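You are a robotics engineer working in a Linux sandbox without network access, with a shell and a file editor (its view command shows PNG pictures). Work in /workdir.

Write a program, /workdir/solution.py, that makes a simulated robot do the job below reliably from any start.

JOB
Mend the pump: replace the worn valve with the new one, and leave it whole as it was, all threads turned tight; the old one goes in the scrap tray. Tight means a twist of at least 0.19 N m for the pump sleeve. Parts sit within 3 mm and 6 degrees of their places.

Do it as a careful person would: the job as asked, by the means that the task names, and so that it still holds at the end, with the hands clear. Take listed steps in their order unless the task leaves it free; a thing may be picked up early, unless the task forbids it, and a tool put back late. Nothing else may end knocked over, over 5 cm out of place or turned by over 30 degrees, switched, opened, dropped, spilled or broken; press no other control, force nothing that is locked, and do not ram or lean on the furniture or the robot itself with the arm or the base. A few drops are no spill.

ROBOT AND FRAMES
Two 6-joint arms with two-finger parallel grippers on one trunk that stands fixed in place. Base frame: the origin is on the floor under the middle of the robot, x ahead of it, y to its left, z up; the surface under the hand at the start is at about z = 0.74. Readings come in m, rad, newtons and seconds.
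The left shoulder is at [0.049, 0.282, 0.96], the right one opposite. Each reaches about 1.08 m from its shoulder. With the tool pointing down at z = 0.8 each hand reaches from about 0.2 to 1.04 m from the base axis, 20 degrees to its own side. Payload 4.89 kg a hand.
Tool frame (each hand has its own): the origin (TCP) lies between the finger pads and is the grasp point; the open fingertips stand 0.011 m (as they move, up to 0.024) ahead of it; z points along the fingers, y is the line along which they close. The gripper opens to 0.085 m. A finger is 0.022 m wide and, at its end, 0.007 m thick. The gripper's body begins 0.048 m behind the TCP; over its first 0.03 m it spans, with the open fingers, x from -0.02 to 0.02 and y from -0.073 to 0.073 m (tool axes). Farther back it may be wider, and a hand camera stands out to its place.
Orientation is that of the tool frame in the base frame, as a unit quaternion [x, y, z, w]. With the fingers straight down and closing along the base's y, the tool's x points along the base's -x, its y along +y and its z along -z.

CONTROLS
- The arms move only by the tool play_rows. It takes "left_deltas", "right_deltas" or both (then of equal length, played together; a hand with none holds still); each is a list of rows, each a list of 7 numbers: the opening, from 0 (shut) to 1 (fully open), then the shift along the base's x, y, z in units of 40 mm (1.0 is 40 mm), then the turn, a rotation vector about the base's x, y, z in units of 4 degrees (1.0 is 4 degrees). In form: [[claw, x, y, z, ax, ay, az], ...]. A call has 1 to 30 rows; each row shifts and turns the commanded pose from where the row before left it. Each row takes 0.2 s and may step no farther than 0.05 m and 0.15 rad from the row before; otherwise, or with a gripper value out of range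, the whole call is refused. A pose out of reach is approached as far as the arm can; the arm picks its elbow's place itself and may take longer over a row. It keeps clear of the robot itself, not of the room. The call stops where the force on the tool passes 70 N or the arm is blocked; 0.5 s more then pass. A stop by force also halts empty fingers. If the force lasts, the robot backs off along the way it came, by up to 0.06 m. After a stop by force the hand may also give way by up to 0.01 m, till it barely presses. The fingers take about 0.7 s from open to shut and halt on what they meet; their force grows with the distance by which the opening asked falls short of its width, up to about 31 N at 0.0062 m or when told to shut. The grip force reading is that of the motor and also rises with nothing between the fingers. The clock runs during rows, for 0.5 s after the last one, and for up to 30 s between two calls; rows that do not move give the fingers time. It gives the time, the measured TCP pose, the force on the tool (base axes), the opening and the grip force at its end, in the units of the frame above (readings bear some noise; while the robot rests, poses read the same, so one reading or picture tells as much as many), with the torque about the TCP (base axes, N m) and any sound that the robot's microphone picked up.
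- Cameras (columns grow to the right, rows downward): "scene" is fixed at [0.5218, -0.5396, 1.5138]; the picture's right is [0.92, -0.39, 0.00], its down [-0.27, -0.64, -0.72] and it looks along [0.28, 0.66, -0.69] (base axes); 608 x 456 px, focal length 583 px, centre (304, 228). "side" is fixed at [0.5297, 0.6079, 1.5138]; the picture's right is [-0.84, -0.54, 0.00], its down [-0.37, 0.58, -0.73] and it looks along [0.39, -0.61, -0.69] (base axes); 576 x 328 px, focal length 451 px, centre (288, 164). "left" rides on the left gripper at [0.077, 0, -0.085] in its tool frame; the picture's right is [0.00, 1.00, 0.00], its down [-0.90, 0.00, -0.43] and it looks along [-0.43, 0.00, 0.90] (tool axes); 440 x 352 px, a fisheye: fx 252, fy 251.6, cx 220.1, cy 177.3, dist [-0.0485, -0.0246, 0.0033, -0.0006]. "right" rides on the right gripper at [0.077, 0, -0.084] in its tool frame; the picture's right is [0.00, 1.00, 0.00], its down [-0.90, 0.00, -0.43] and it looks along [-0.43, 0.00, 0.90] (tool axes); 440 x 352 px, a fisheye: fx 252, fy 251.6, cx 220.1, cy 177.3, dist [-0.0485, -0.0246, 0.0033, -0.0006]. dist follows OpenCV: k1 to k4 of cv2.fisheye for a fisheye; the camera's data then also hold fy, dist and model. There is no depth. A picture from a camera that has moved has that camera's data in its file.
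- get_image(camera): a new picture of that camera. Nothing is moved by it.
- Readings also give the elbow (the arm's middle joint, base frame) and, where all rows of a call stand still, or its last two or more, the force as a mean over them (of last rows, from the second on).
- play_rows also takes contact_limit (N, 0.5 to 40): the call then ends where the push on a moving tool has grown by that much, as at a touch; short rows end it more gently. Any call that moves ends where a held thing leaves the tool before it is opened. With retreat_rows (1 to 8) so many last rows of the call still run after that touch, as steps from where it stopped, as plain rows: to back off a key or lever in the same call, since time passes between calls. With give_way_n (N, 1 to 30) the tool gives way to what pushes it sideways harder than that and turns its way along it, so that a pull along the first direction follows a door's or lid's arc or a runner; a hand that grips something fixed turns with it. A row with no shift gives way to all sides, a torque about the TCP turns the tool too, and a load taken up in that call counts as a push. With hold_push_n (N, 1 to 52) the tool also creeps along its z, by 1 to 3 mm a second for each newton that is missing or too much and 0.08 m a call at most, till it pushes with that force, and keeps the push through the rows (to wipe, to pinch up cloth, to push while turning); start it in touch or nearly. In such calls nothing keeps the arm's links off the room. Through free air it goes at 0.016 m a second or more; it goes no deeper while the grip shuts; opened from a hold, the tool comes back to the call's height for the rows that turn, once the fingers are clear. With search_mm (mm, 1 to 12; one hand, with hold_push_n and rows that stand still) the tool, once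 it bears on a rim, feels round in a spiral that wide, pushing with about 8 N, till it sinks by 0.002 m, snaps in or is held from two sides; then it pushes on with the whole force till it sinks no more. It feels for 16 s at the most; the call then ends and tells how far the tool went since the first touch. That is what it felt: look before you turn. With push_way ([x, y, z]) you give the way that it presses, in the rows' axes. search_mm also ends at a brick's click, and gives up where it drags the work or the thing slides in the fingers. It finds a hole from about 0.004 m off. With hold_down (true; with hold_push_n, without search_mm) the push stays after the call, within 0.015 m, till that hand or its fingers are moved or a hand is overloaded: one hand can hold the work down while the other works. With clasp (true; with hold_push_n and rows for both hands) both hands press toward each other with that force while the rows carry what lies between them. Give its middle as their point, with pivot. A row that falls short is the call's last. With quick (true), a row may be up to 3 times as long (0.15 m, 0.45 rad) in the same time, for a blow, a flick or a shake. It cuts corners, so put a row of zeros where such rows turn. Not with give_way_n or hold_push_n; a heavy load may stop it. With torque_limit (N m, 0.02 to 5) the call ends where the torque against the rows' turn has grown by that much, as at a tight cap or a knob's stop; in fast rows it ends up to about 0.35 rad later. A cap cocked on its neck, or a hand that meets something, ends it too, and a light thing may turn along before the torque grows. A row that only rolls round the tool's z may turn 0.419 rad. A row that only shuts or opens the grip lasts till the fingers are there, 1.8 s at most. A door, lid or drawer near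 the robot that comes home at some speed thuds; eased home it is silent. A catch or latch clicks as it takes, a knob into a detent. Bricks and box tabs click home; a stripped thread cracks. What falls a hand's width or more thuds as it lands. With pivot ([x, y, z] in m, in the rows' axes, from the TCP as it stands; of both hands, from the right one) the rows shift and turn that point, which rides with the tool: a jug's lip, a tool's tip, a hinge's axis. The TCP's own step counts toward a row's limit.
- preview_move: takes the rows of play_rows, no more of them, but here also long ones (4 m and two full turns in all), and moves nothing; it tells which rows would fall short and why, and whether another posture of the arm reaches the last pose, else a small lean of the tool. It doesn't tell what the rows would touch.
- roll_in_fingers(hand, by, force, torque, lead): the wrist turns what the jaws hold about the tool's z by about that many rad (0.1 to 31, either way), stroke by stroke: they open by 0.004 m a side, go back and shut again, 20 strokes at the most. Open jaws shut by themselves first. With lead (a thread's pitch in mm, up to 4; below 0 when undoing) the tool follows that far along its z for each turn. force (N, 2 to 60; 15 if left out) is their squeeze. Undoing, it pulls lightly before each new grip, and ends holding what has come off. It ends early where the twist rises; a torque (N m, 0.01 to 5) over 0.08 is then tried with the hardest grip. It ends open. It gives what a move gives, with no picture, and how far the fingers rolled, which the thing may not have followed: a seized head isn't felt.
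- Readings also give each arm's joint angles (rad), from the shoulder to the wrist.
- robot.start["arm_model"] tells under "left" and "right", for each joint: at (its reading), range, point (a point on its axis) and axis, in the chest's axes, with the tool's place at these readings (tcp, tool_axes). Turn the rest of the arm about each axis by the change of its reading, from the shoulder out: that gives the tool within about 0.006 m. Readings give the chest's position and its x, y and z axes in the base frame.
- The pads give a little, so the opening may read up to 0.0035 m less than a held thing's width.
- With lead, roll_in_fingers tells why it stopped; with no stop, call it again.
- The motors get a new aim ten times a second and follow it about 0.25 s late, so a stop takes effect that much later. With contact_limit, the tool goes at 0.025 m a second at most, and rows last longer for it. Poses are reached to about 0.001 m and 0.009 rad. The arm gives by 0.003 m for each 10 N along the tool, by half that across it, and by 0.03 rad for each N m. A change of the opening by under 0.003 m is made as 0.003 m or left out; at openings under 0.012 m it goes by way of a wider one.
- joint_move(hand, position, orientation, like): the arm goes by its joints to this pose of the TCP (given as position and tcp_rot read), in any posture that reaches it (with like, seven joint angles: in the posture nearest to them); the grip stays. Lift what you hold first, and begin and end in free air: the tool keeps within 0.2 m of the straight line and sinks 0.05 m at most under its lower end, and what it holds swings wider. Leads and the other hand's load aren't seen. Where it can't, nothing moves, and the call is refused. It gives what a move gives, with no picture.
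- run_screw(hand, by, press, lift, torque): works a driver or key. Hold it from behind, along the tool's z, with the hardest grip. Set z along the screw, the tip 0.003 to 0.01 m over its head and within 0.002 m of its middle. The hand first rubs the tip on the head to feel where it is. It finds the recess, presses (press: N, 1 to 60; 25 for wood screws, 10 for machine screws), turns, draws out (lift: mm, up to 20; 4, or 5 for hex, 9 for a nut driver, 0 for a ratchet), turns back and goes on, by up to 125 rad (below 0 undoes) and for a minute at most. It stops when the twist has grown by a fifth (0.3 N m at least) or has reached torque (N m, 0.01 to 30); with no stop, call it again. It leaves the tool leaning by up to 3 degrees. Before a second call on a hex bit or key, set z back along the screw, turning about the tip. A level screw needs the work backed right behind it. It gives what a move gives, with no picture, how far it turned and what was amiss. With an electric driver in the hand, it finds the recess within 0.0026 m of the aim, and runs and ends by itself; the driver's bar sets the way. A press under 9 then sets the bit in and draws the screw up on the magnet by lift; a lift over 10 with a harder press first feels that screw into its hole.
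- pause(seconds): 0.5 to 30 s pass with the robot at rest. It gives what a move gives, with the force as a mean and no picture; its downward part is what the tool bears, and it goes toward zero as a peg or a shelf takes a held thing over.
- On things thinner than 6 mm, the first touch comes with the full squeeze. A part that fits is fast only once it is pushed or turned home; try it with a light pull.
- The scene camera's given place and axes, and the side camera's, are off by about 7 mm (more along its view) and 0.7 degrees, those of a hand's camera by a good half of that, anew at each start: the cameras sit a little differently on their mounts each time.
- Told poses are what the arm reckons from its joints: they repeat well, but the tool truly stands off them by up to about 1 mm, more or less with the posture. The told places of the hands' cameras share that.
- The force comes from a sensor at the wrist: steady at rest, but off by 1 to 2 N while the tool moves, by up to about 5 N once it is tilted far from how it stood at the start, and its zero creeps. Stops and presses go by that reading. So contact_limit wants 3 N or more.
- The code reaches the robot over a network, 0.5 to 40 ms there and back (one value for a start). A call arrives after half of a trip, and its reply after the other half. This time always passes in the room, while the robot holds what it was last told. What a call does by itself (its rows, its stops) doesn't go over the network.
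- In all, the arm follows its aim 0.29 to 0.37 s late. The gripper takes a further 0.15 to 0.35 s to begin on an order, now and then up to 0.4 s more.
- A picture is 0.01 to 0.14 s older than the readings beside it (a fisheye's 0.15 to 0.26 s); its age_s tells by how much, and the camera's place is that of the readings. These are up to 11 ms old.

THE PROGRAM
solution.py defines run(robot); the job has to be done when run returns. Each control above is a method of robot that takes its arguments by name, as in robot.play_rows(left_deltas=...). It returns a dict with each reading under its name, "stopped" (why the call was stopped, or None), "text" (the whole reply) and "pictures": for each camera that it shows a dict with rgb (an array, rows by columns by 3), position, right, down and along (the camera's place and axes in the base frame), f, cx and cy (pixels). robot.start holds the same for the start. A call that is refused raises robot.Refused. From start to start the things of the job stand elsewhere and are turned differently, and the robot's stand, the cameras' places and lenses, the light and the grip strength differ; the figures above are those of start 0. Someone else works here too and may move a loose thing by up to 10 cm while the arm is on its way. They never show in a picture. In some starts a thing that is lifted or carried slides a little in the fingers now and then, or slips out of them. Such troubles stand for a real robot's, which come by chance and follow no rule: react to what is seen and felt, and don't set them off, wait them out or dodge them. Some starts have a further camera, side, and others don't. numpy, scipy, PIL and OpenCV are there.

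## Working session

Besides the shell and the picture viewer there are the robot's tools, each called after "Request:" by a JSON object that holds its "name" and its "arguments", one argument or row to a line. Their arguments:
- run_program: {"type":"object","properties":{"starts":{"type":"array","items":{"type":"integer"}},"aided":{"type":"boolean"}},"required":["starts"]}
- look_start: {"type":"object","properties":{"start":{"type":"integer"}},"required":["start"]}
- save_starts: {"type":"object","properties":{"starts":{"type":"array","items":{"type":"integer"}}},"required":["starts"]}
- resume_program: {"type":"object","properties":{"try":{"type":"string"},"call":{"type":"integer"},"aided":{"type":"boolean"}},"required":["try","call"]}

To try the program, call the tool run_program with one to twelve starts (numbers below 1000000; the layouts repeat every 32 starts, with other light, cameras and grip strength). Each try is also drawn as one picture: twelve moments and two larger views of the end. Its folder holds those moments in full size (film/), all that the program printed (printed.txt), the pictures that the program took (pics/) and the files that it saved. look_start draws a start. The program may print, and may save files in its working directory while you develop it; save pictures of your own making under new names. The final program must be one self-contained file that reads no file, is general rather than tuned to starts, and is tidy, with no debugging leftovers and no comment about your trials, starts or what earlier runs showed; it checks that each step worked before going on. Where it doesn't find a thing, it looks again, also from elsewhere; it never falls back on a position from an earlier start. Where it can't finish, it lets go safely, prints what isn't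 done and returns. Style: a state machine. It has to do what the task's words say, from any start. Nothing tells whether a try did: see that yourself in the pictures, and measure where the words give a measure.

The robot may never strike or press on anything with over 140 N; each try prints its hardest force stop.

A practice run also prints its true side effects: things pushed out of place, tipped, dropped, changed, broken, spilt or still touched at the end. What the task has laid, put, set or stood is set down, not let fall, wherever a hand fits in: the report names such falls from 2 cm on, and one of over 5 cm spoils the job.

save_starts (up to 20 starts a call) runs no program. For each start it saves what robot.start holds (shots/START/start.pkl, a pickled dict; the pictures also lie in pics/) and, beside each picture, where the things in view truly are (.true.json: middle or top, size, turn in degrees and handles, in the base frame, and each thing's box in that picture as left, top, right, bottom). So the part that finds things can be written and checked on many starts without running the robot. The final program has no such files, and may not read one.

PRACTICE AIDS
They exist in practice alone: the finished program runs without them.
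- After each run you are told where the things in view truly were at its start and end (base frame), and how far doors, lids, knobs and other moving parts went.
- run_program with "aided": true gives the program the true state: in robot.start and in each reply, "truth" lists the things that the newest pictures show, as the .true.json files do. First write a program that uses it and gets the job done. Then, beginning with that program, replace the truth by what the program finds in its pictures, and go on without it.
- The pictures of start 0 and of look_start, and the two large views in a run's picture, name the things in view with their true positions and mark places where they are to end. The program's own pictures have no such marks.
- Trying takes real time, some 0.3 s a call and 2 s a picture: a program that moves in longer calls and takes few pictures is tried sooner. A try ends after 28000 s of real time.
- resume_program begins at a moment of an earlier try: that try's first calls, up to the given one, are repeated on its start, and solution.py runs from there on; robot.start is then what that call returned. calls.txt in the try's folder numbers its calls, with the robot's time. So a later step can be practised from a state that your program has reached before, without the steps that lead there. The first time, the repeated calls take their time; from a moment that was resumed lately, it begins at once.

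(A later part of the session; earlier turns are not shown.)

View /workdir/view/scenes0.png

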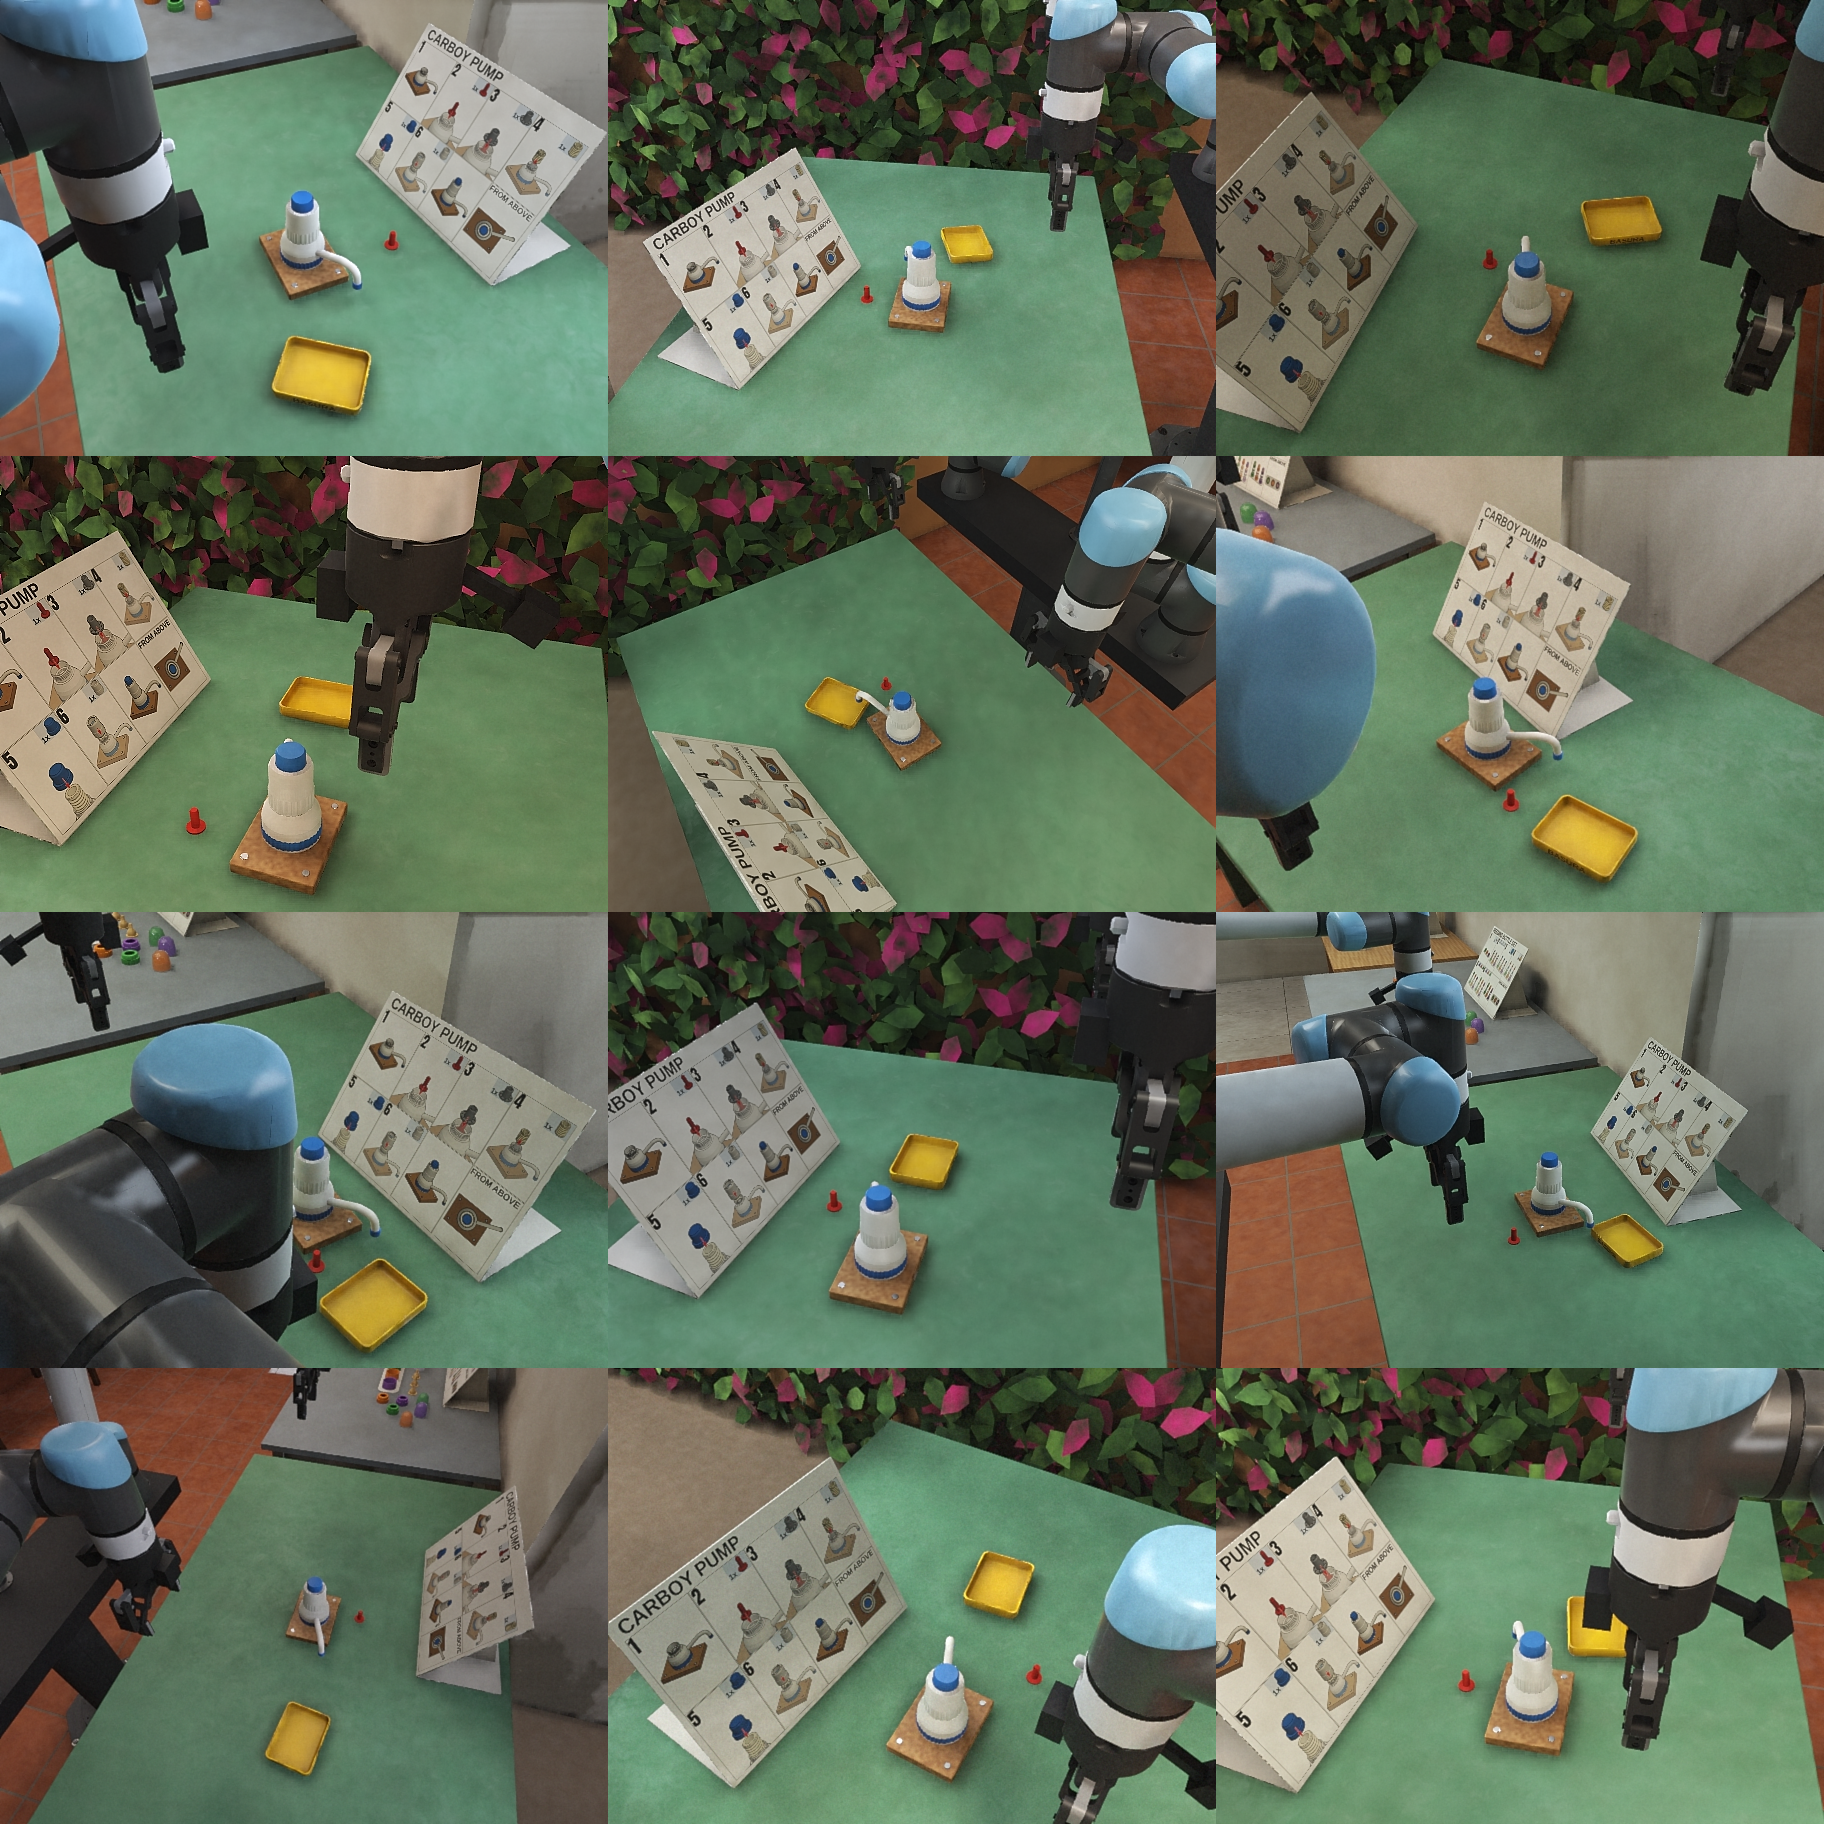

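View /workdir/view/scenes1.png

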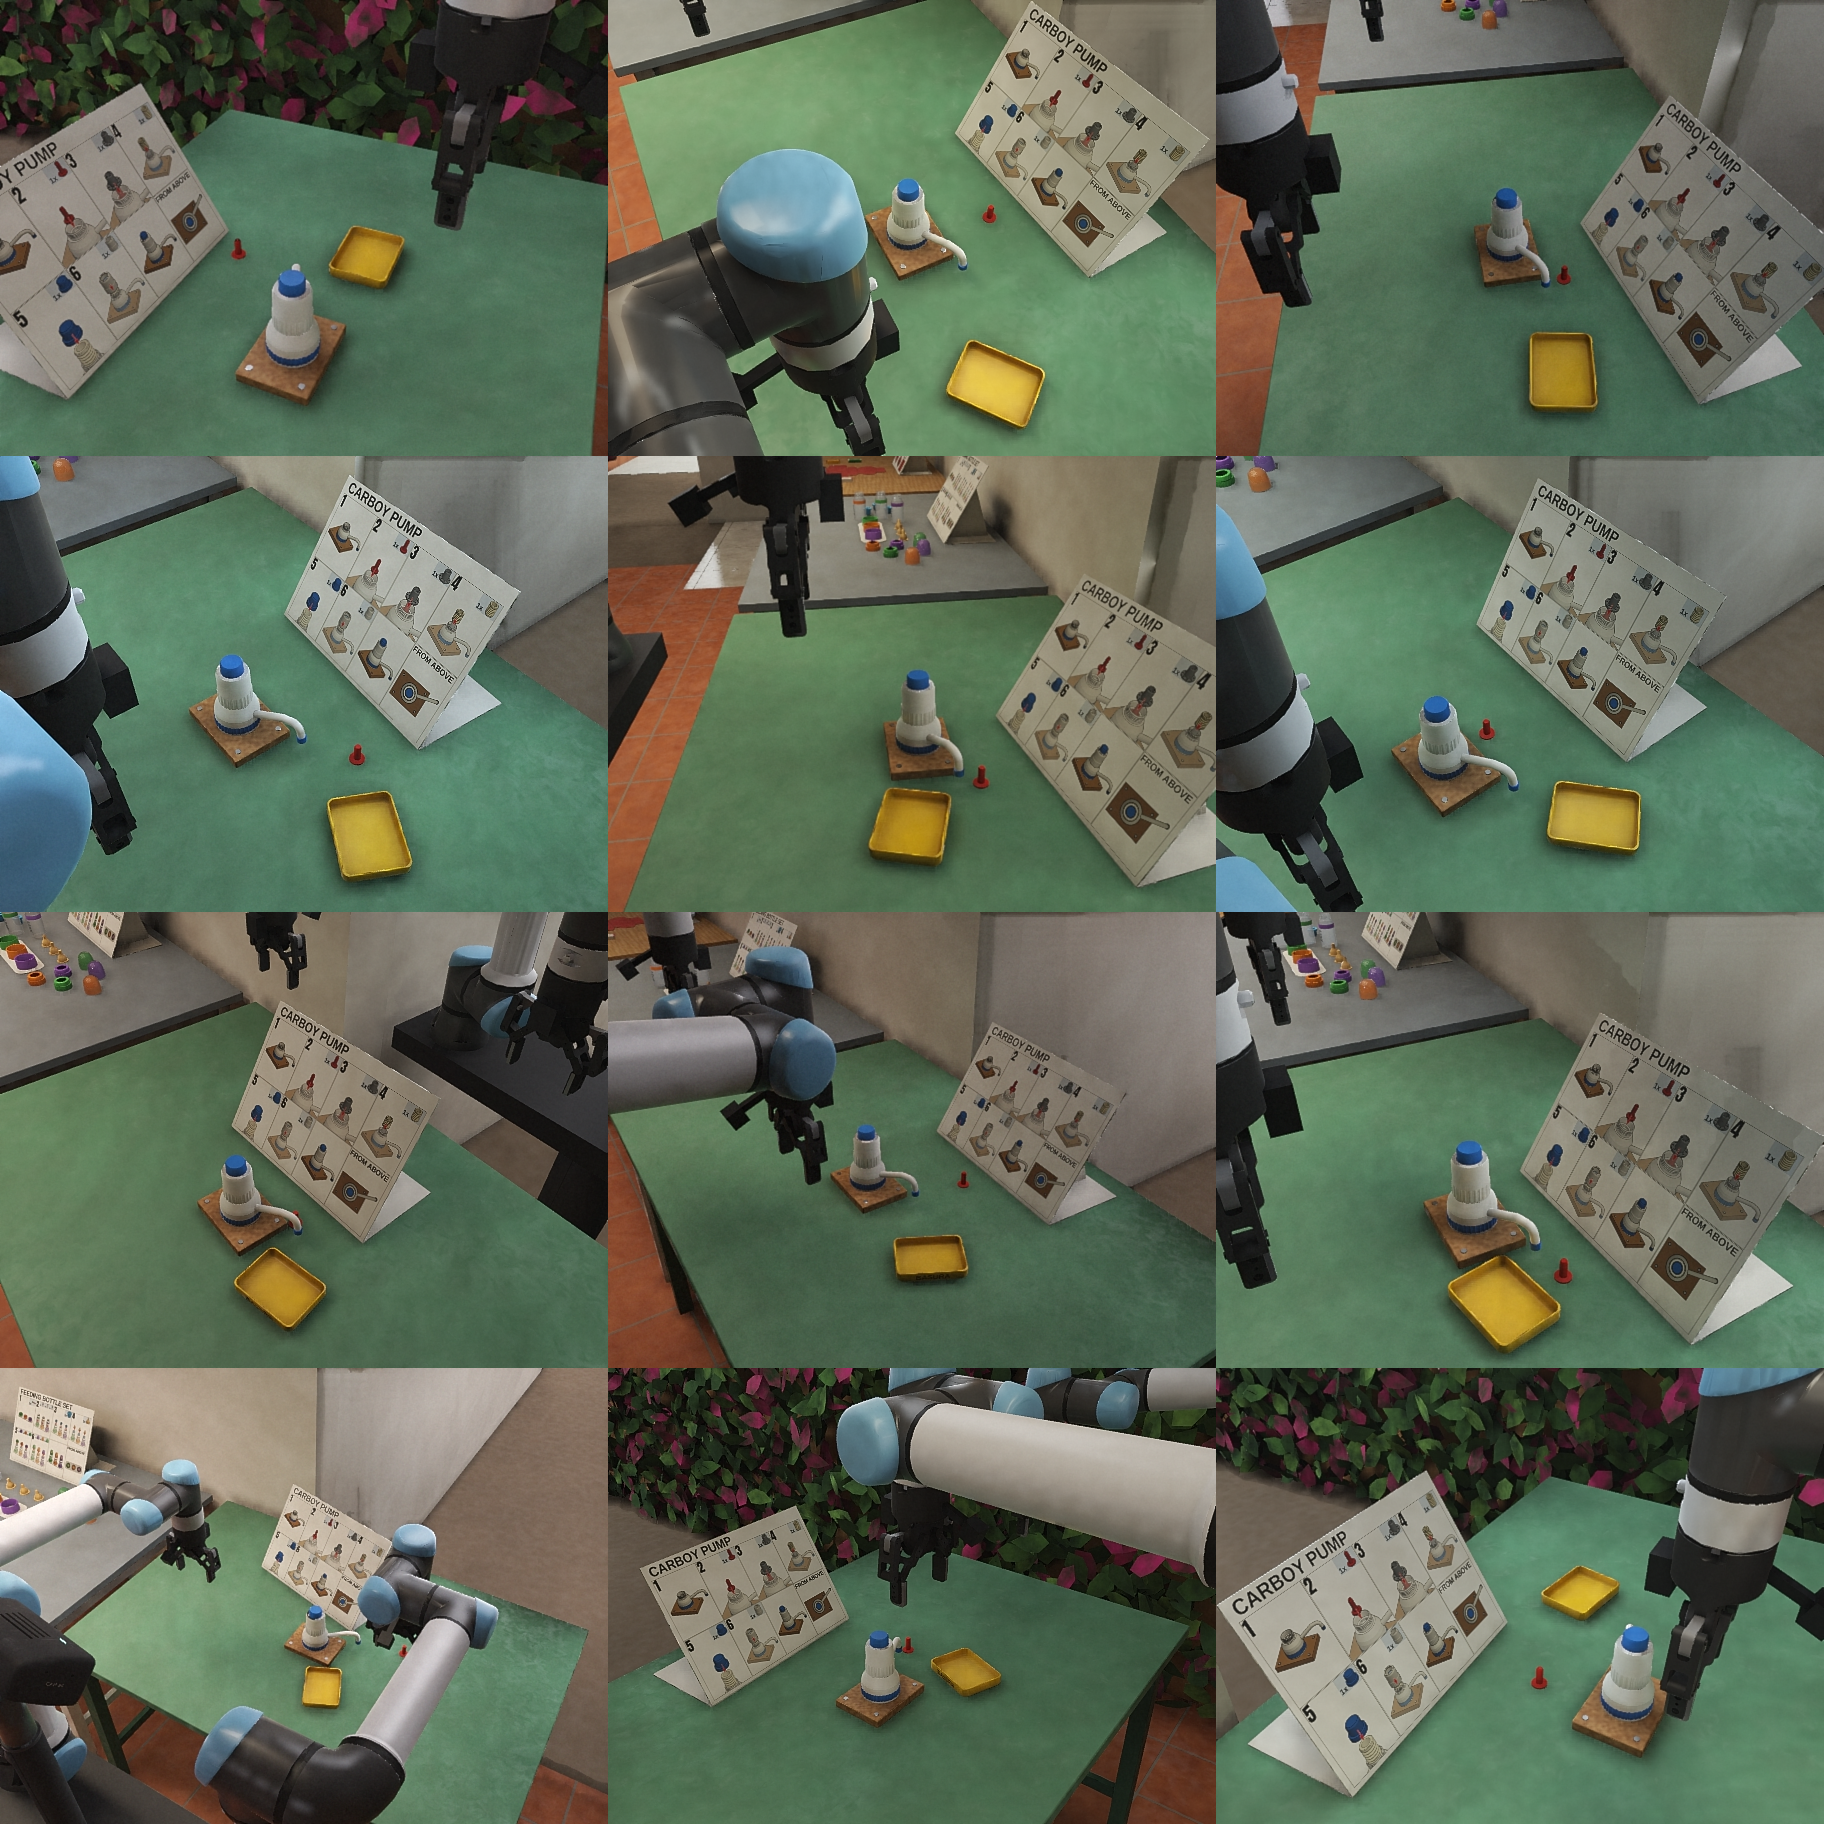

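```bash
cd /workdir; cat shots/18/pics/*.true.json; echo; cat shots/4/pics/*.true.json
```

```text
{"time_s": 0.0, "things": [{"name": "new valve", "centre": [0.739, -0.224, 0.757], "size": [0.026, 0.026, 0.034], "yaw": 111.0, "tilt": 0, "foot_top_z": [0.74, 0.774]}, {"name": "pump plunger", "centre": [0.81, -0.3, 0.875], "size": [0.046, 0.046, 0.034], "yaw": 90.0, "tilt": 0, "foot_top_z": [0.858, 0.892]}, {"name": "pump sleeve", "centre": [0.81, -0.3, 0.842], "size": [0.056, 0.056, 0.062], "yaw": 90.0, "tilt": 0, "foot_top_z": [0.811, 0.873], "box": [74, 252, 93, 277]}, {"name": "scrap tray", "top": [0.846, -0.124, 0.744], "size": [0.112, 0.082], "yaw": 102.0}, {"name": "pump leaflet", "centre": [0.583, -0.326, 0.873], "size": [0.42, 0.193, 0.265], "yaw": 92.0, "tilt": 0, "foot_top_z": [0.74, 1.005], "box": [-37, 112, 166, 228]}]}{"time_s": 0.0, "things": [{"name": "new valve", "centre": [0.739, -0.224, 0.757], "size": [0.026, 0.026, 0.034], "yaw": 111.0, "tilt": 0, "foot_top_z": [0.74, 0.774], "box": [342, 189, 355, 206]}, {"name": "pump plunger", "centre": [0.81, -0.3, 0.875], "size": [0.046, 0.046, 0.034], "yaw": 90.0, "tilt": 0, "foot_top_z": [0.858, 0.892]}, {"name": "pump sleeve", "centre": [0.81, -0.3, 0.842], "size": [0.056, 0.056, 0.062], "yaw": 90.0, "tilt": 0, "foot_top_z": [0.811, 0.873]}, {"name": "scrap tray", "top": [0.846, -0.124, 0.744], "size": [0.112, 0.082], "yaw": 102.0}, {"name": "pump leaflet", "centre": [0.583, -0.326, 0.873], "size": [0.42, 0.193, 0.265], "yaw": 92.0, "tilt": 0, "foot_top_z": [0.74, 1.005], "box": [163, 61, 478, 176]}]}{"time_s": 0.0, "things": [{"name": "new valve", "centre": [0.739, -0.224, 0.757], "size": [0.026, 0.026, 0.034], "yaw": 111.0, "tilt": 0, "foot_top_z": [0.74, 0.774], "box": [289, 299, 302, 317]}, {"name": "pump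 plunger", "centre": [0.81, -0.3, 0.875], "size": [0.046, 0.046, 0.034], "yaw": 90.0, "tilt": 0, "foot_top_z": [0.858, 0.892], "box": [225, 243, 247, 265]}, {"name": "pump sleeve", "centre": [0.81, -0.3, 0.842], "size": [0.056, 0.056, 0.062], "yaw": 90.0, "tilt": 0, "foot_top_z": [0.811, 0.873], "box": [221, 249, 255, 292]}, {"name": "scrap tray", "top": [0.846, -0.124, 0.744], "size": [0.112, 0.082], "yaw": 102.0}, {"name": "pump leaflet", "centre": [0.583, -0.326, 0.873], "size": [0.42, 0.193, 0.265], "yaw": 92.0, "tilt": 0, "foot_top_z": [0.74, 1.005], "box": [232, 89, 440, 331]}]}{"time_s": 0.0, "things": [{"name": "new valve", "centre": [0.739, -0.224, 0.757], "size": [0.026, 0.026, 0.034], "yaw": 111.0, "tilt": 0, "foot_top_z": [0.74, 0.774]}, {"name": "pump plunger", "centre": [0.81, -0.3, 0.875], "size": [0.046, 0.046, 0.034], "yaw": 90.0, "tilt": 0, "foot_top_z": [0.858, 0.892], "box": [253, 173, 263, 183]}, {"name": "pump sleeve", "centre": [0.81, -0.3, 0.842], "size": [0.056, 0.056, 0.062], "yaw": 90.0, "tilt": 0, "foot_top_z": [0.811, 0.873], "box": [251, 176, 266, 196]}, {"name": "scrap tray", "top": [0.846, -0.124, 0.744], "size": [0.112, 0.082], "yaw": 102.0}, {"name": "pump leaflet", "centre": [0.583, -0.326, 0.873], "size": [0.42, 0.193, 0.265], "yaw": 92.0, "tilt": 0, "foot_top_z": [0.74, 1.005], "box": [255, 97, 353, 217]}]}
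{"time_s": 0.0, "things": [{"name": "new valve", "centre": [0.702, 0.113, 0.757], "size": [0.026, 0.026, 0.034], "yaw": -23.0, "tilt": 0, "foot_top_z": [0.74, 0.774], "box": [53, 168, 66, 182]}, {"name": "pump plunger", "centre": [0.74, 0.25, 0.875], "size": [0.046, 0.046, 0.034], "yaw": -90.0, "tilt": 0, "foot_top_z": [0.858, 0.892], "box": [77, 219, 100, 244]}, {"name": "pump sleeve", "centre": [0.74, 0.25, 0.842], "size": [0.056, 0.056, 0.062], "yaw": -90.0, "tilt": 0, "foot_top_z": [0.811, 0.873], "box": [77, 194, 120, 230]}, {"name": "scrap tray", "top": [0.826, 0.098, 0.744], "size": [0.112, 0.082], "yaw": -60.0}]}{"time_s": 0.0, "things": [{"name": "new valve", "centre": [0.702, 0.113, 0.757], "size": [0.026, 0.026, 0.034], "yaw": -23.0, "tilt": 0, "foot_top_z": [0.74, 0.774], "box": [332, 192, 347, 209]}, {"name": "pump plunger", "centre": [0.74, 0.25, 0.875], "size": [0.046, 0.046, 0.034], "yaw": -90.0, "tilt": 0, "foot_top_z": [0.858, 0.892], "box": [402, 235, 422, 259]}, {"name": "pump sleeve", "centre": [0.74, 0.25, 0.842], "size": [0.056, 0.056, 0.062], "yaw": -90.0, "tilt": 0, "foot_top_z": [0.811, 0.873], "box": [384, 213, 422, 259]}, {"name": "scrap tray", "top": [0.826, 0.098, 0.744], "size": [0.112, 0.082], "yaw": -60.0}]}{"time_s": 0.0, "things": [{"name": "new valve", "centre": [0.702, 0.113, 0.757], "size": [0.026, 0.026, 0.034], "yaw": -23.0, "tilt": 0, "foot_top_z": [0.74, 0.774], "box": [273, 221, 284, 234]}, {"name": "pump plunger", "centre": [0.74, 0.25, 0.875], "size": [0.046, 0.046, 0.034], "yaw": -90.0, "tilt": 0, "foot_top_z": [0.858, 0.892], "box": [285, 235, 304, 255]}, {"name": "pump sleeve", "centre": [0.74, 0.25, 0.842], "size": [0.056, 0.056, 0.062], "yaw": -90.0, "tilt": 0, "foot_top_z": [0.811, 0.873], "box": [281, 239, 308, 274]}, {"name":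 "scrap tray", "top": [0.826, 0.098, 0.744], "size": [0.112, 0.082], "yaw": -60.0}]}{"time_s": 0.0, "things": [{"name": "new valve", "centre": [0.702, 0.113, 0.757], "size": [0.026, 0.026, 0.034], "yaw": -23.0, "tilt": 0, "foot_top_z": [0.74, 0.774]}, {"name": "pump plunger", "centre": [0.74, 0.25, 0.875], "size": [0.046, 0.046, 0.034], "yaw": -90.0, "tilt": 0, "foot_top_z": [0.858, 0.892], "box": [279, 167, 292, 180]}, {"name": "pump sleeve", "centre": [0.74, 0.25, 0.842], "size": [0.056, 0.056, 0.062], "yaw": -90.0, "tilt": 0, "foot_top_z": [0.811, 0.873], "box": [276, 170, 295, 195]}, {"name": "scrap tray", "top": [0.826, 0.098, 0.744], "size": [0.112, 0.082], "yaw": -60.0}]}
```

```bash
cd /workdir; python3 -c "
import pickle
from PIL import Image
W=Image.new('RGB',(1800,1000))
st=pickle.load(open('shots/23/start.pkl','rb'))
W.paste(Image.fromarray(st['pictures']['scene']['rgb']).crop((0,100,300,430)).resize((900,990),Image.LANCZOS),(0,0))
st=pickle.load(open('shots/20/start.pkl','rb'))
W.paste(Image.fromarray(st['pictures']['scene']['rgb']).crop((308,100,608,430)).resize((900,990),Image.LANCZOS),(900,0))
W.save('view/leaf.png')
"
```

```text
(no output)
```

View /workdir/view/leaf.png

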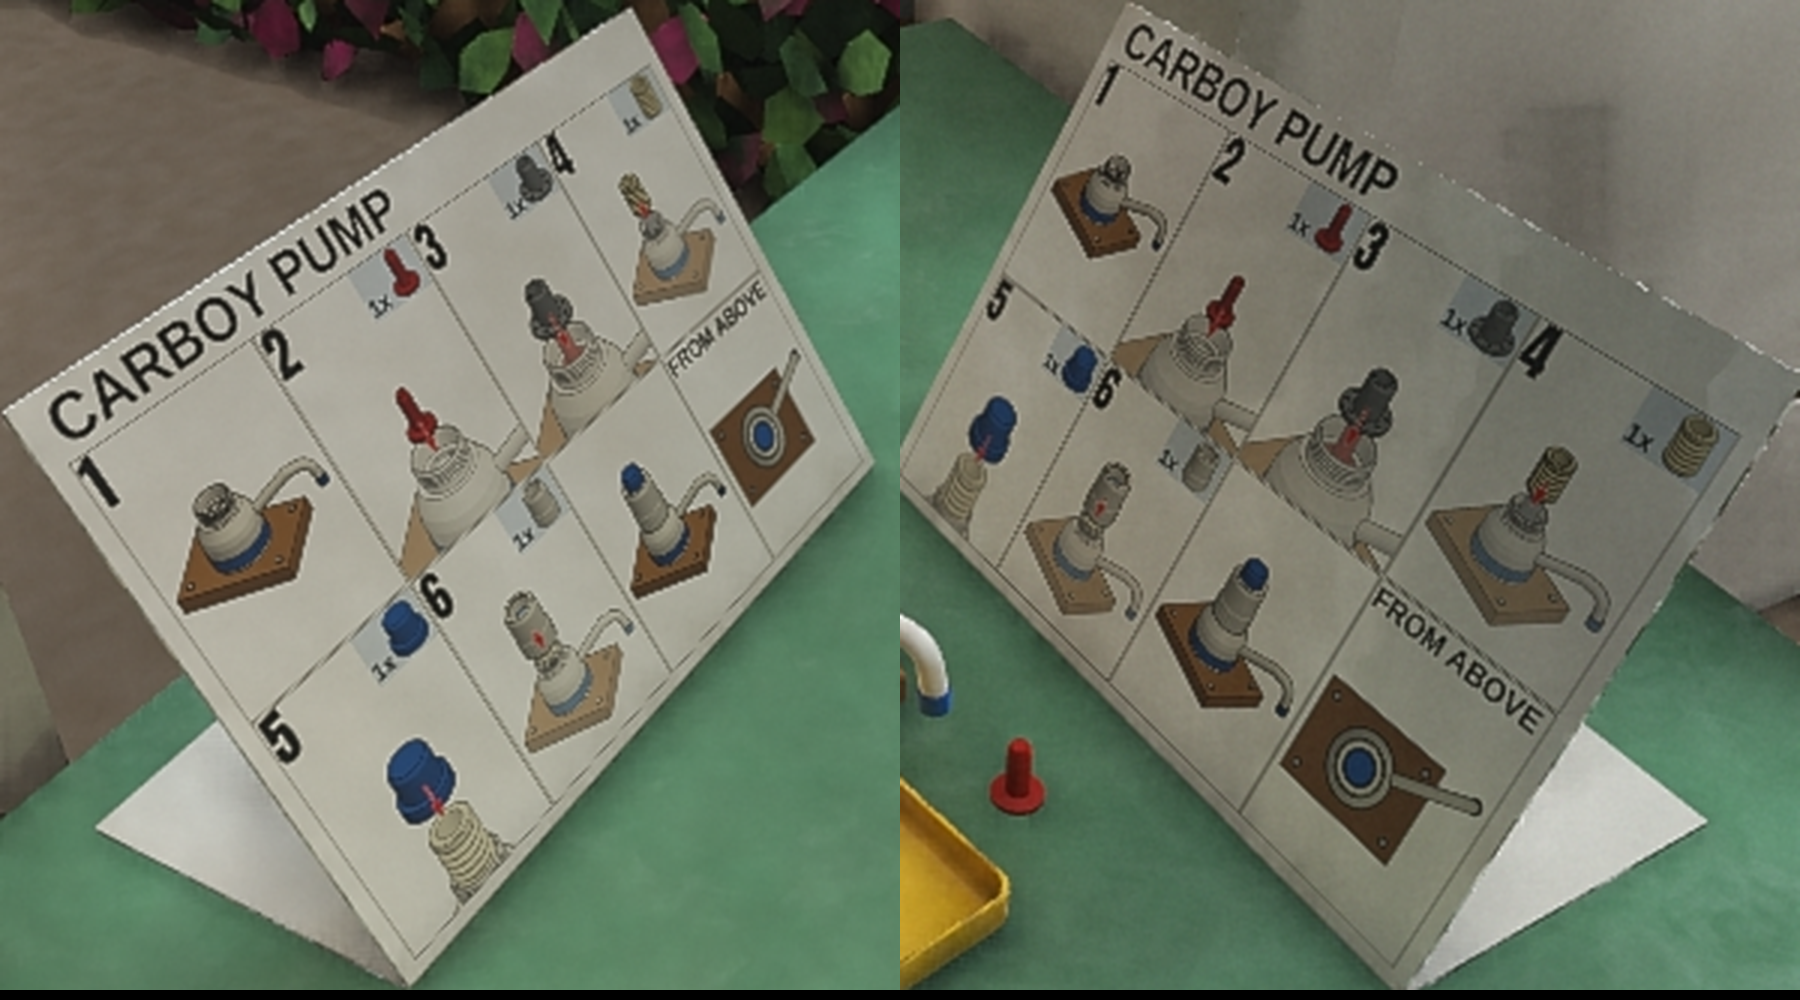

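```bash
cd /workdir; cat > dev/lib.py <<'E'
import numpy as np, cv2, pickle
from scipy.spatial.transform import Rotation as Rot
DOWN=Rot.from_quat([0,1,0,0])
def down(yaw=0.0,tilt=0.0):
    return Rot.from_euler('z',yaw)*Rot.from_euler('y',tilt)*DOWN
class Arm:
    def __init__(s,robot,hand):
        s.r=robot; s.h=hand; s.last=robot.start
        s.claw=min(1.0,robot.start[hand+'_gripper_width']/0.085)
    @property
    def p(s): return np.array(s.last[s.h+'_position'])
    @property
    def R(s): return Rot.from_quat(s.last[s.h+'_tcp_rot'])
    def show(s,tag=''):
        r=s.last;h=s.h
        print(tag,'t',r['time_s'],'p',r[h+'_position'],'eul',np.round((s.R*DOWN.inv()).as_euler('xyz',degrees=True),1),'F',r[h+'_wrist_force'],'T',r[h+'_ft_torque'],'w',r[h+'_gripper_width'],'g',r[h+'_grip_force'],'stop',r['stopped'],flush=True)
    def rows(s,rows,**k):
        s.last=s.r.play_rows(**{s.h+'_deltas':[list(map(float,x)) for x in rows]},**k); return s.last
    def go(s,p=None,R=None,w=None,step=0.04,**k):
        p=s.p if p is None else np.array(p,float); R=s.R if R is None else R
        if w is not None: s.claw=w/0.085
        d=p-s.p; a=(R*s.R.inv()).as_rotvec()
        n=int(max(1,np.ceil(np.linalg.norm(d)/step),np.ceil(np.linalg.norm(a)/0.13)))
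        row=[s.claw,*(d/n/0.04),*(np.degrees(a)/n/4)]
        while n>0:
            s.rows([row]*min(n,30),**k); n-=30
            if s.last['stopped']: break
        return s.last
    def grip(s,w,n=1):
        s.claw=w/0.085; return s.rows([[s.claw,0,0,0,0,0,0]]*n)
    def pic(s,cam=None):
        r=s.r.get_image(camera=cam or s.h); return r
def truth(r,name):
    for t in r.get('truth',[]):
        if t['name']==name and 'centre' in t: return t
def ptruth(r):
    for t in r.get('truth',[]): print('   ',{k:v for k,v in t.items() if k!='box'})
E
cat > dev/e1.py <<'E'
def run(robot):
    print([m for m in dir(robot) if not m.startswith('_')])
    a=Arm(robot,'left')
    c=np.array(truth(robot.start,'pump sleeve')['centre'])
    a.go([c[0],c[1],1.0]); print(a.last['text']); print(a.last.keys(), a.last.get('pictures',{}).keys())
    r=a.pic(); print(r['text']); print(r.keys()); ptruth(r)
    a.go([c[0],c[1],0.93]); a.show(); a.pic()
    a.go([c[0]-0.03,c[1],0.93],down(0,-0.5)); a.show(); a.pic()
    a.go([c[0]-0.09,c[1],0.86],down(0,-0.9)); a.show(); a.pic()
    a.go([c[0]-0.05,c[1],0.95],down(0,0)); a.show()
    a.go([c[0],c[1],0.95]); a.show()
    a.go([c[0],c[1],0.865]); a.show(); a.pic()
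    for i in range(6):
        a.last=robot.roll_in_fingers(hand='left',by=-3.14,force=30,lead=-3,torque=1.0); print(a.last['text']); a.show('roll')
        r=a.pic('scene'); ptruth(r)
E
cat dev/lib.py dev/e1.py > solution.py
```

```text
(no output)
```

Request:
{"name": "run_program", "arguments": {
  "starts": [0],
  "aided": true
}}

```text
start 0: the program ran to its end; ended at 143 s after 24 calls; force stops 0; side effects: none; picture: runs/003_start0/film.png
truly, at the start (base frame, m): new valve middle [0.954, 0.072, 0.757], turned 80.0 degrees; pump plunger middle [0.79, 0.1, 0.875], turned -90.0 degrees; pump sleeve middle [0.79, 0.1, 0.842], turned -90.0 degrees; scrap tray top [0.724, -0.129, 0.744], turned -38.0 degrees; scrap tray middle [0.724, -0.129, 0.751], turned -38.0 degrees
truly, at the end (base frame, m): new valve middle [0.954, 0.072, 0.757], turned 80.0 degrees; pump plunger middle [0.79, 0.101, 0.875], turned -87.0 degrees; pump sleeve middle [0.79, 0.1, 0.848], turned 51.0 degrees; scrap tray top [0.724, -0.129, 0.744], turned -38.0 degrees; scrap tray middle [0.724, -0.129, 0.751], turned -38.0 degrees; pump leaflet middle [1.133, 0.139, 0.873], turned -84.0 degrees
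0.0, 'tilt': 0, 'foot_top_z': [0.74, 0.774]}
    {'name': 'pump plunger', 'centre': [0.791, 0.101, 0.875], 'size': [0.046, 0.046, 0.034], 'yaw': -86.0, 'tilt': 0, 'foot_top_z': [0.858, 0.892]}
    {'name': 'pump sleeve', 'centre': [0.79, 0.101, 0.854], 'size': [0.056, 0.056, 0.062], 'yaw': 49.0, 'tilt': 2, 'foot_top_z': [0.821, 0.886]}
    {'name': 'scrap tray', 'top': [0.724, -0.129, 0.744], 'size': [0.112, 0.082], 'yaw': -38.0}
    {'name': 'scrap tray', 'centre': [0.724, -0.129, 0.751], 'size': [0.13, 0.1, 0.022], 'yaw': -38.0, 'tilt': 0, 'foot_top_z': [0.74, 0.762]}
    {'name': 'pump leaflet', 'centre': [1.133, 0.139, 0.873], 'size': [0.42, 0.193, 0.265], 'yaw': -84.0, 'tilt': 0, 'foot_top_z': [0.74, 1.005]}
time_s: 143.4
left_position: [0.7884, 0.1016, 0.8801]
left_tcp_rot: [0.935, -0.356, 0.007, 0.008]
left_wrist_force: [0.5, -0.1, 0.2]
left_mean force: [0.28, 0.12, 0.19]
left_ft_torque: [0.01, 0.06, 0.0]
left_gripper_width: 0.0701
left_grip_force: 0.0
left_joint angles: [0.237, 0.817, 0.0, 1.091, 1.92, 1.553, 2.651]
left_elbow: [0.36, 0.34, 1.2511]
right_position: [0.5199, -0.2085, 1.0913]
right_tcp_rot: [0.0, 1.0, 0.0, 0.0]
right_wrist_force: [0.1, -0.6, -0.2]
right_mean force: [0.28, -0.54, -0.31]
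right_ft_torque: [0.09, 0.01, -0.01]
right_gripper_width: 0.0852
right_grip_force: 0.0
right_joint angles: [0.162, -0.002, 0.0, 1.703, 1.703, 1.571, 0.164]
right_elbow: [0.058, -0.413, 1.385]
chest position: [0.0, -0.0001, 0.96]
chest axes: [[1.0, 0.0, 0.0], [0.0, 1.0, 0.0], [0.0, 0.0, 1.0]]
fingers rolled: -3.142
strokes: 2
roll t 143.4 p [0.7884, 0.1016, 0.8801] eul [  0.6   1.1 138.3] F [0.5, -0.1, 0.2] T [0.01, 0.06, 0.0] w 0.0701 g 0.0 stop None
    {'name': 'new valve', 'centre': [0.954, 0.072, 0.757], 'size': [0.026, 0.026, 0.034], 'yaw': 80.0, 'tilt': 0, 'foot_top_z': [0.74, 0.774]}
    {'name': 'pump plunger', 'centre': [0.79, 0.101, 0.875], 'size': [0.046, 0.046, 0.034], 'yaw': -87.0, 'tilt': 0, 'foot_top_z': [0.858, 0.892]}
    {'name': 'pump sleeve', 'centre': [0.79, 0.1, 0.848], 'size': [0.056, 0.056, 0.062], 'yaw': 51.0, 'tilt': 0, 'foot_top_z': [0.817, 0.879]}
    {'name': 'scrap tray', 'top': [0.724, -0.129, 0.744], 'size': [0.112, 0.082], 'yaw': -38.0}
    {'name': 'scrap tray', 'centre': [0.724, -0.129, 0.751], 'size': [0.13, 0.1, 0.022], 'yaw': -38.0, 'tilt': 0, 'foot_top_z': [0.74, 0.762]}
    {'name': 'pump leaflet', 'centre': [1.133, 0.139, 0.873], 'size': [0.42, 0.193, 0.265], 'yaw': -84.0, 'tilt': 0, 'foot_top_z': [0.74, 1.005]}
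```

```bash
cd /workdir; ls runs/003_start0 runs/003_start0/*/ | head -80; cat runs/003_start0/calls.txt | cut -c1-200; grep -v -E "^right_|^chest|scrap tray|leaflet|new valve|elbow|joint" runs/003_start0/printed.txt | cut -c1-400
```

```text
runs/003_start0:
calls.txt
film
film.png
pics
printed.txt
solution.py

runs/003_start0/film/:
00_0s.png
01_5s.png
02_36s.png
03_36s.png
04_60s.png
05_85s.png
06_85s.png
07_112s.png
08_121s.png
09_121s.png
10_143s.png
11_143s.png

runs/003_start0/pics/:
000_left.json
000_left.png
000_right.json
000_right.png
000_scene.json
000_scene.png
000_side.json
000_side.png
002_left.json
002_left.png
004_left.json
004_left.png
007_left.json
007_left.png
009_left.json
009_left.png
014_left.json
014_left.png
017_scene.json
017_scene.png
020_scene.json
020_scene.png
023_scene.json
023_scene.png
026_scene.json
026_scene.png
029_scene.json
029_scene.png
032_scene.json
032_scene.png
1 2.5 s play_rows
2 2.5 s get_image
3 3.6 s play_rows
4 3.6 s get_image
5 5.1 s play_rows
6 5.1 s get_image
7 6.7 s play_rows
8 6.8 s get_image
9 8.8 s play_rows
10 9.9 s play_rows
11 11.2 s play_rows
12 11.2 s get_image
13 36.2 s roll_in_fingers
14 36.2 s get_image
15 60.4 s roll_in_fingers
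16 60.4 s get_image
17 85.4 s roll_in_fingers
18 85.4 s get_image
19 111.7 s roll_in_fingers
20 111.8 s get_image
21 121.1 s roll_in_fingers
22 121.1 s get_image
23 143.4 s roll_in_fingers
24 143.5 s get_image
['Refused', 'start']
time_s: 2.5
left_position: [0.7897, 0.1005, 1.0001]
left_tcp_rot: [0.0, 1.0, 0.001, -0.001]
left_wrist_force: [0.6, -0.1, 0.2]
left_ft_torque: [0.0, 0.07, -0.02]
left_gripper_width: 0.0852
left_grip_force: 0.1
taken
dict_keys(['stopped', 'text', 'taken', 'truth', 'pictures'])
    {'name': 'pump plunger', 'centre': [0.79, 0.1, 0.875], 'size': [0.046, 0.046, 0.034], 'yaw': -90.0, 'tilt': 0, 'foot_top_z': [0.858, 0.892]}
    {'name': 'pump sleeve', 'centre': [0.79, 0.1, 0.842], 'size': [0.056, 0.056, 0.062], 'yaw': -90.0, 'tilt': 0, 'foot_top_z': [0.811, 0.873]}
 t 3.6 p [0.7907, 0.1001, 0.9301] eul [0. 0. 0.] F [0.1, -0.5, 0.2] T [0.06, 0.01, 0.0] w 0.0852 g 0.0 stop None
 t 5.1 p [0.7596, 0.1001, 0.9301] eul [  0.2 -28.8  -0.2] F [0.3, -0.3, -0.9] T [0.03, -0.07, 0.0] w 0.0852 g 0.1 stop None
 t 6.7 p [0.7002, 0.1, 0.8598] eul [ -0.3 -51.6   0.4] F [0.3, -1.3, -1.6] T [0.12, -0.2, 0.11] w 0.0852 g 0.1 stop None
 t 8.8 p [0.7403, 0.1, 0.9497] eul [-0.3  0.   0. ] F [0.1, 0.2, -0.3] T [-0.03, 0.02, -0.01] w 0.0852 g 0.1 stop None
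 t 9.9 p [0.7897, 0.1005, 0.9498] eul [-0.3  0.2 -0. ] F [0.0, -0.1, -0.2] T [0.0, -0.01, -0.02] w 0.0852 g 0.0 stop None
 t 11.2 p [0.7901, 0.0996, 0.8657] eul [-0.3  0.1 -0. ] F [0.0, -0.1, 0.4] T [0.01, -0.01, -0.01] w 0.0852 g 0.0 stop None
time_s: 36.2
left_position: [0.7898, 0.1, 0.8674]
left_tcp_rot: [0.004, 1.0, -0.003, -0.002]
left_wrist_force: [0.6, -0.1, -0.1]
left_mean force: [0.49, -0.18, 0.09]
left_ft_torque: [0.01, 0.08, -0.01]
left_gripper_width: 0.0701
left_grip_force: 0.0
fingers rolled: -3.142
strokes: 3
roll t 36.2 p [0.7898, 0.1, 0.8674] eul [-0.3  0.2 -0.5] F [0.6, -0.1, -0.1] T [0.01, 0.08, -0.01] w 0.0701 g 0.0 stop None
    {'name': 'pump plunger', 'centre': [0.79, 0.1, 0.875], 'size': [0.046, 0.046, 0.034], 'yaw': -90.0, 'tilt': 0, 'foot_top_z': [0.858, 0.892]}
    {'name': 'pump sleeve', 'centre': [0.79, 0.1, 0.844], 'size': [0.056, 0.056, 0.062], 'yaw': 89.0, 'tilt': 0, 'foot_top_z': [0.813, 0.875]}
time_s: 60.4
left_position: [0.7895, 0.1001, 0.8693]
left_tcp_rot: [0.004, 1.0, -0.005, -0.003]
left_wrist_force: [0.2, 0.0, 0.2]
left_mean force: [0.36, 0.05, 0.16]
left_ft_torque: [-0.01, 0.04, -0.02]
left_gripper_width: 0.0701
left_grip_force: 0.0
fingers rolled: -3.142
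strokes: 3
roll t 60.4 p [0.7895, 0.1001, 0.8693] eul [-0.6  0.3 -0.5] F [0.2, 0.0, 0.2] T [-0.01, 0.04, -0.02] w 0.0701 g 0.0 stop None
    {'name': 'pump plunger', 'centre': [0.79, 0.1, 0.875], 'size': [0.046, 0.046, 0.034], 'yaw': -90.0, 'tilt': 0, 'foot_top_z': [0.858, 0.892]}
    {'name': 'pump sleeve', 'centre': [0.79, 0.1, 0.845], 'size': [0.056, 0.056, 0.062], 'yaw': -91.0, 'tilt': 0, 'foot_top_z': [0.814, 0.876]}
time_s: 85.4
left_position: [0.7902, 0.1002, 0.8715]
left_tcp_rot: [0.004, 1.0, -0.012, -0.003]
left_wrist_force: [0.4, -0.1, 0.0]
left_mean force: [0.41, -0.15, 0.2]
left_ft_torque: [0.01, 0.04, 0.0]
left_gripper_width: 0.0701
left_grip_force: 0.1
fingers rolled: -3.142
strokes: 3
roll t 85.4 p [0.7902, 0.1002, 0.8715] eul [-1.4  0.3 -0.5] F [0.4, -0.1, 0.0] T [0.01, 0.04, 0.0] w 0.0701 g 0.1 stop None
    {'name': 'pump plunger', 'centre': [0.79, 0.1, 0.875], 'size': [0.046, 0.046, 0.034], 'yaw': -90.0, 'tilt': 0, 'foot_top_z': [0.858, 0.892]}
    {'name': 'pump sleeve', 'centre': [0.79, 0.1, 0.847], 'size': [0.056, 0.056, 0.062], 'yaw': 89.0, 'tilt': 0, 'foot_top_z': [0.816, 0.878]}
time_s: 111.7
left_position: [0.7902, 0.1003, 0.8738]
left_tcp_rot: [0.002, 1.0, -0.011, 0.001]
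left_wrist_force: [0.6, 0.1, 0.2]
left_mean force: [0.61, 0.03, 0.17]
left_ft_torque: [-0.02, 0.07, 0.0]
left_gripper_width: 0.0701
left_grip_force: 0.2
fingers rolled: -3.142
strokes: 3
roll t 111.7 p [0.7902, 0.1003, 0.8738] eul [-1.3 -0.1 -0.2] F [0.6, 0.1, 0.2] T [-0.02, 0.07, 0.0] w 0.0701 g 0.2 stop None
    {'name': 'pump plunger', 'centre': [0.79, 0.1, 0.875], 'size': [0.046, 0.046, 0.034], 'yaw': -90.0, 'tilt': 0, 'foot_top_z': [0.858, 0.892]}
    {'name': 'pump sleeve', 'centre': [0.79, 0.1, 0.848], 'size': [0.056, 0.056, 0.062], 'yaw': -91.0, 'tilt': 0, 'foot_top_z': [0.817, 0.879]}
time_s: 121.1
left_position: [0.7902, 0.1015, 0.8794]
left_tcp_rot: [0.938, -0.346, 0.005, 0.008]
left_wrist_force: [0.4, -0.2, -0.4]
left_ft_torque: [0.03, 0.07, 0.0]
left_gripper_width: 0.0559
left_grip_force: 30.7
fingers rolled: -2.443
strokes: 2
stopped: it has come off its thread and is still held
roll t 121.1 p [0.7902, 0.1015, 0.8794] eul [  0.7   0.9 139.5] F [0.4, -0.2, -0.4] T [0.03, 0.07, 0.0] w 0.0559 g 30.7 stop it has come off its thread and is still held
    {'name': 'pump plunger', 'centre': [0.791, 0.101, 0.875], 'size': [0.046, 0.046, 0.034], 'yaw': -86.0, 'tilt': 0, 'foot_top_z': [0.858, 0.892]}
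    {'name': 'pump sleeve', 'centre': [0.79, 0.101, 0.854], 'size': [0.056, 0.056, 0.062], 'yaw': 49.0, 'tilt': 2, 'foot_top_z': [0.821, 0.886]}
time_s: 143.4
left_position: [0.7884, 0.1016, 0.8801]
left_tcp_rot: [0.935, -0.356, 0.007, 0.008]
left_wrist_force: [0.5, -0.1, 0.2]
left_mean force: [0.28, 0.12, 0.19]
left_ft_torque: [0.01, 0.06, 0.0]
left_gripper_width: 0.0701
left_grip_force: 0.0
fingers rolled: -3.142
strokes: 2
roll t 143.4 p [0.7884, 0.1016, 0.8801] eul [  0.6   1.1 138.3] F [0.5, -0.1, 0.2] T [0.01, 0.06, 0.0] w 0.0701 g 0.0 stop None
    {'name': 'pump plunger', 'centre': [0.79, 0.101, 0.875], 'size': [0.046, 0.046, 0.034], 'yaw': -87.0, 'tilt': 0, 'foot_top_z': [0.858, 0.892]}
    {'name': 'pump sleeve', 'centre': [0.79, 0.1, 0.848], 'size': [0.056, 0.056, 0.062], 'yaw': 51.0, 'tilt': 0, 'foot_top_z': [0.817, 0.879]}
```

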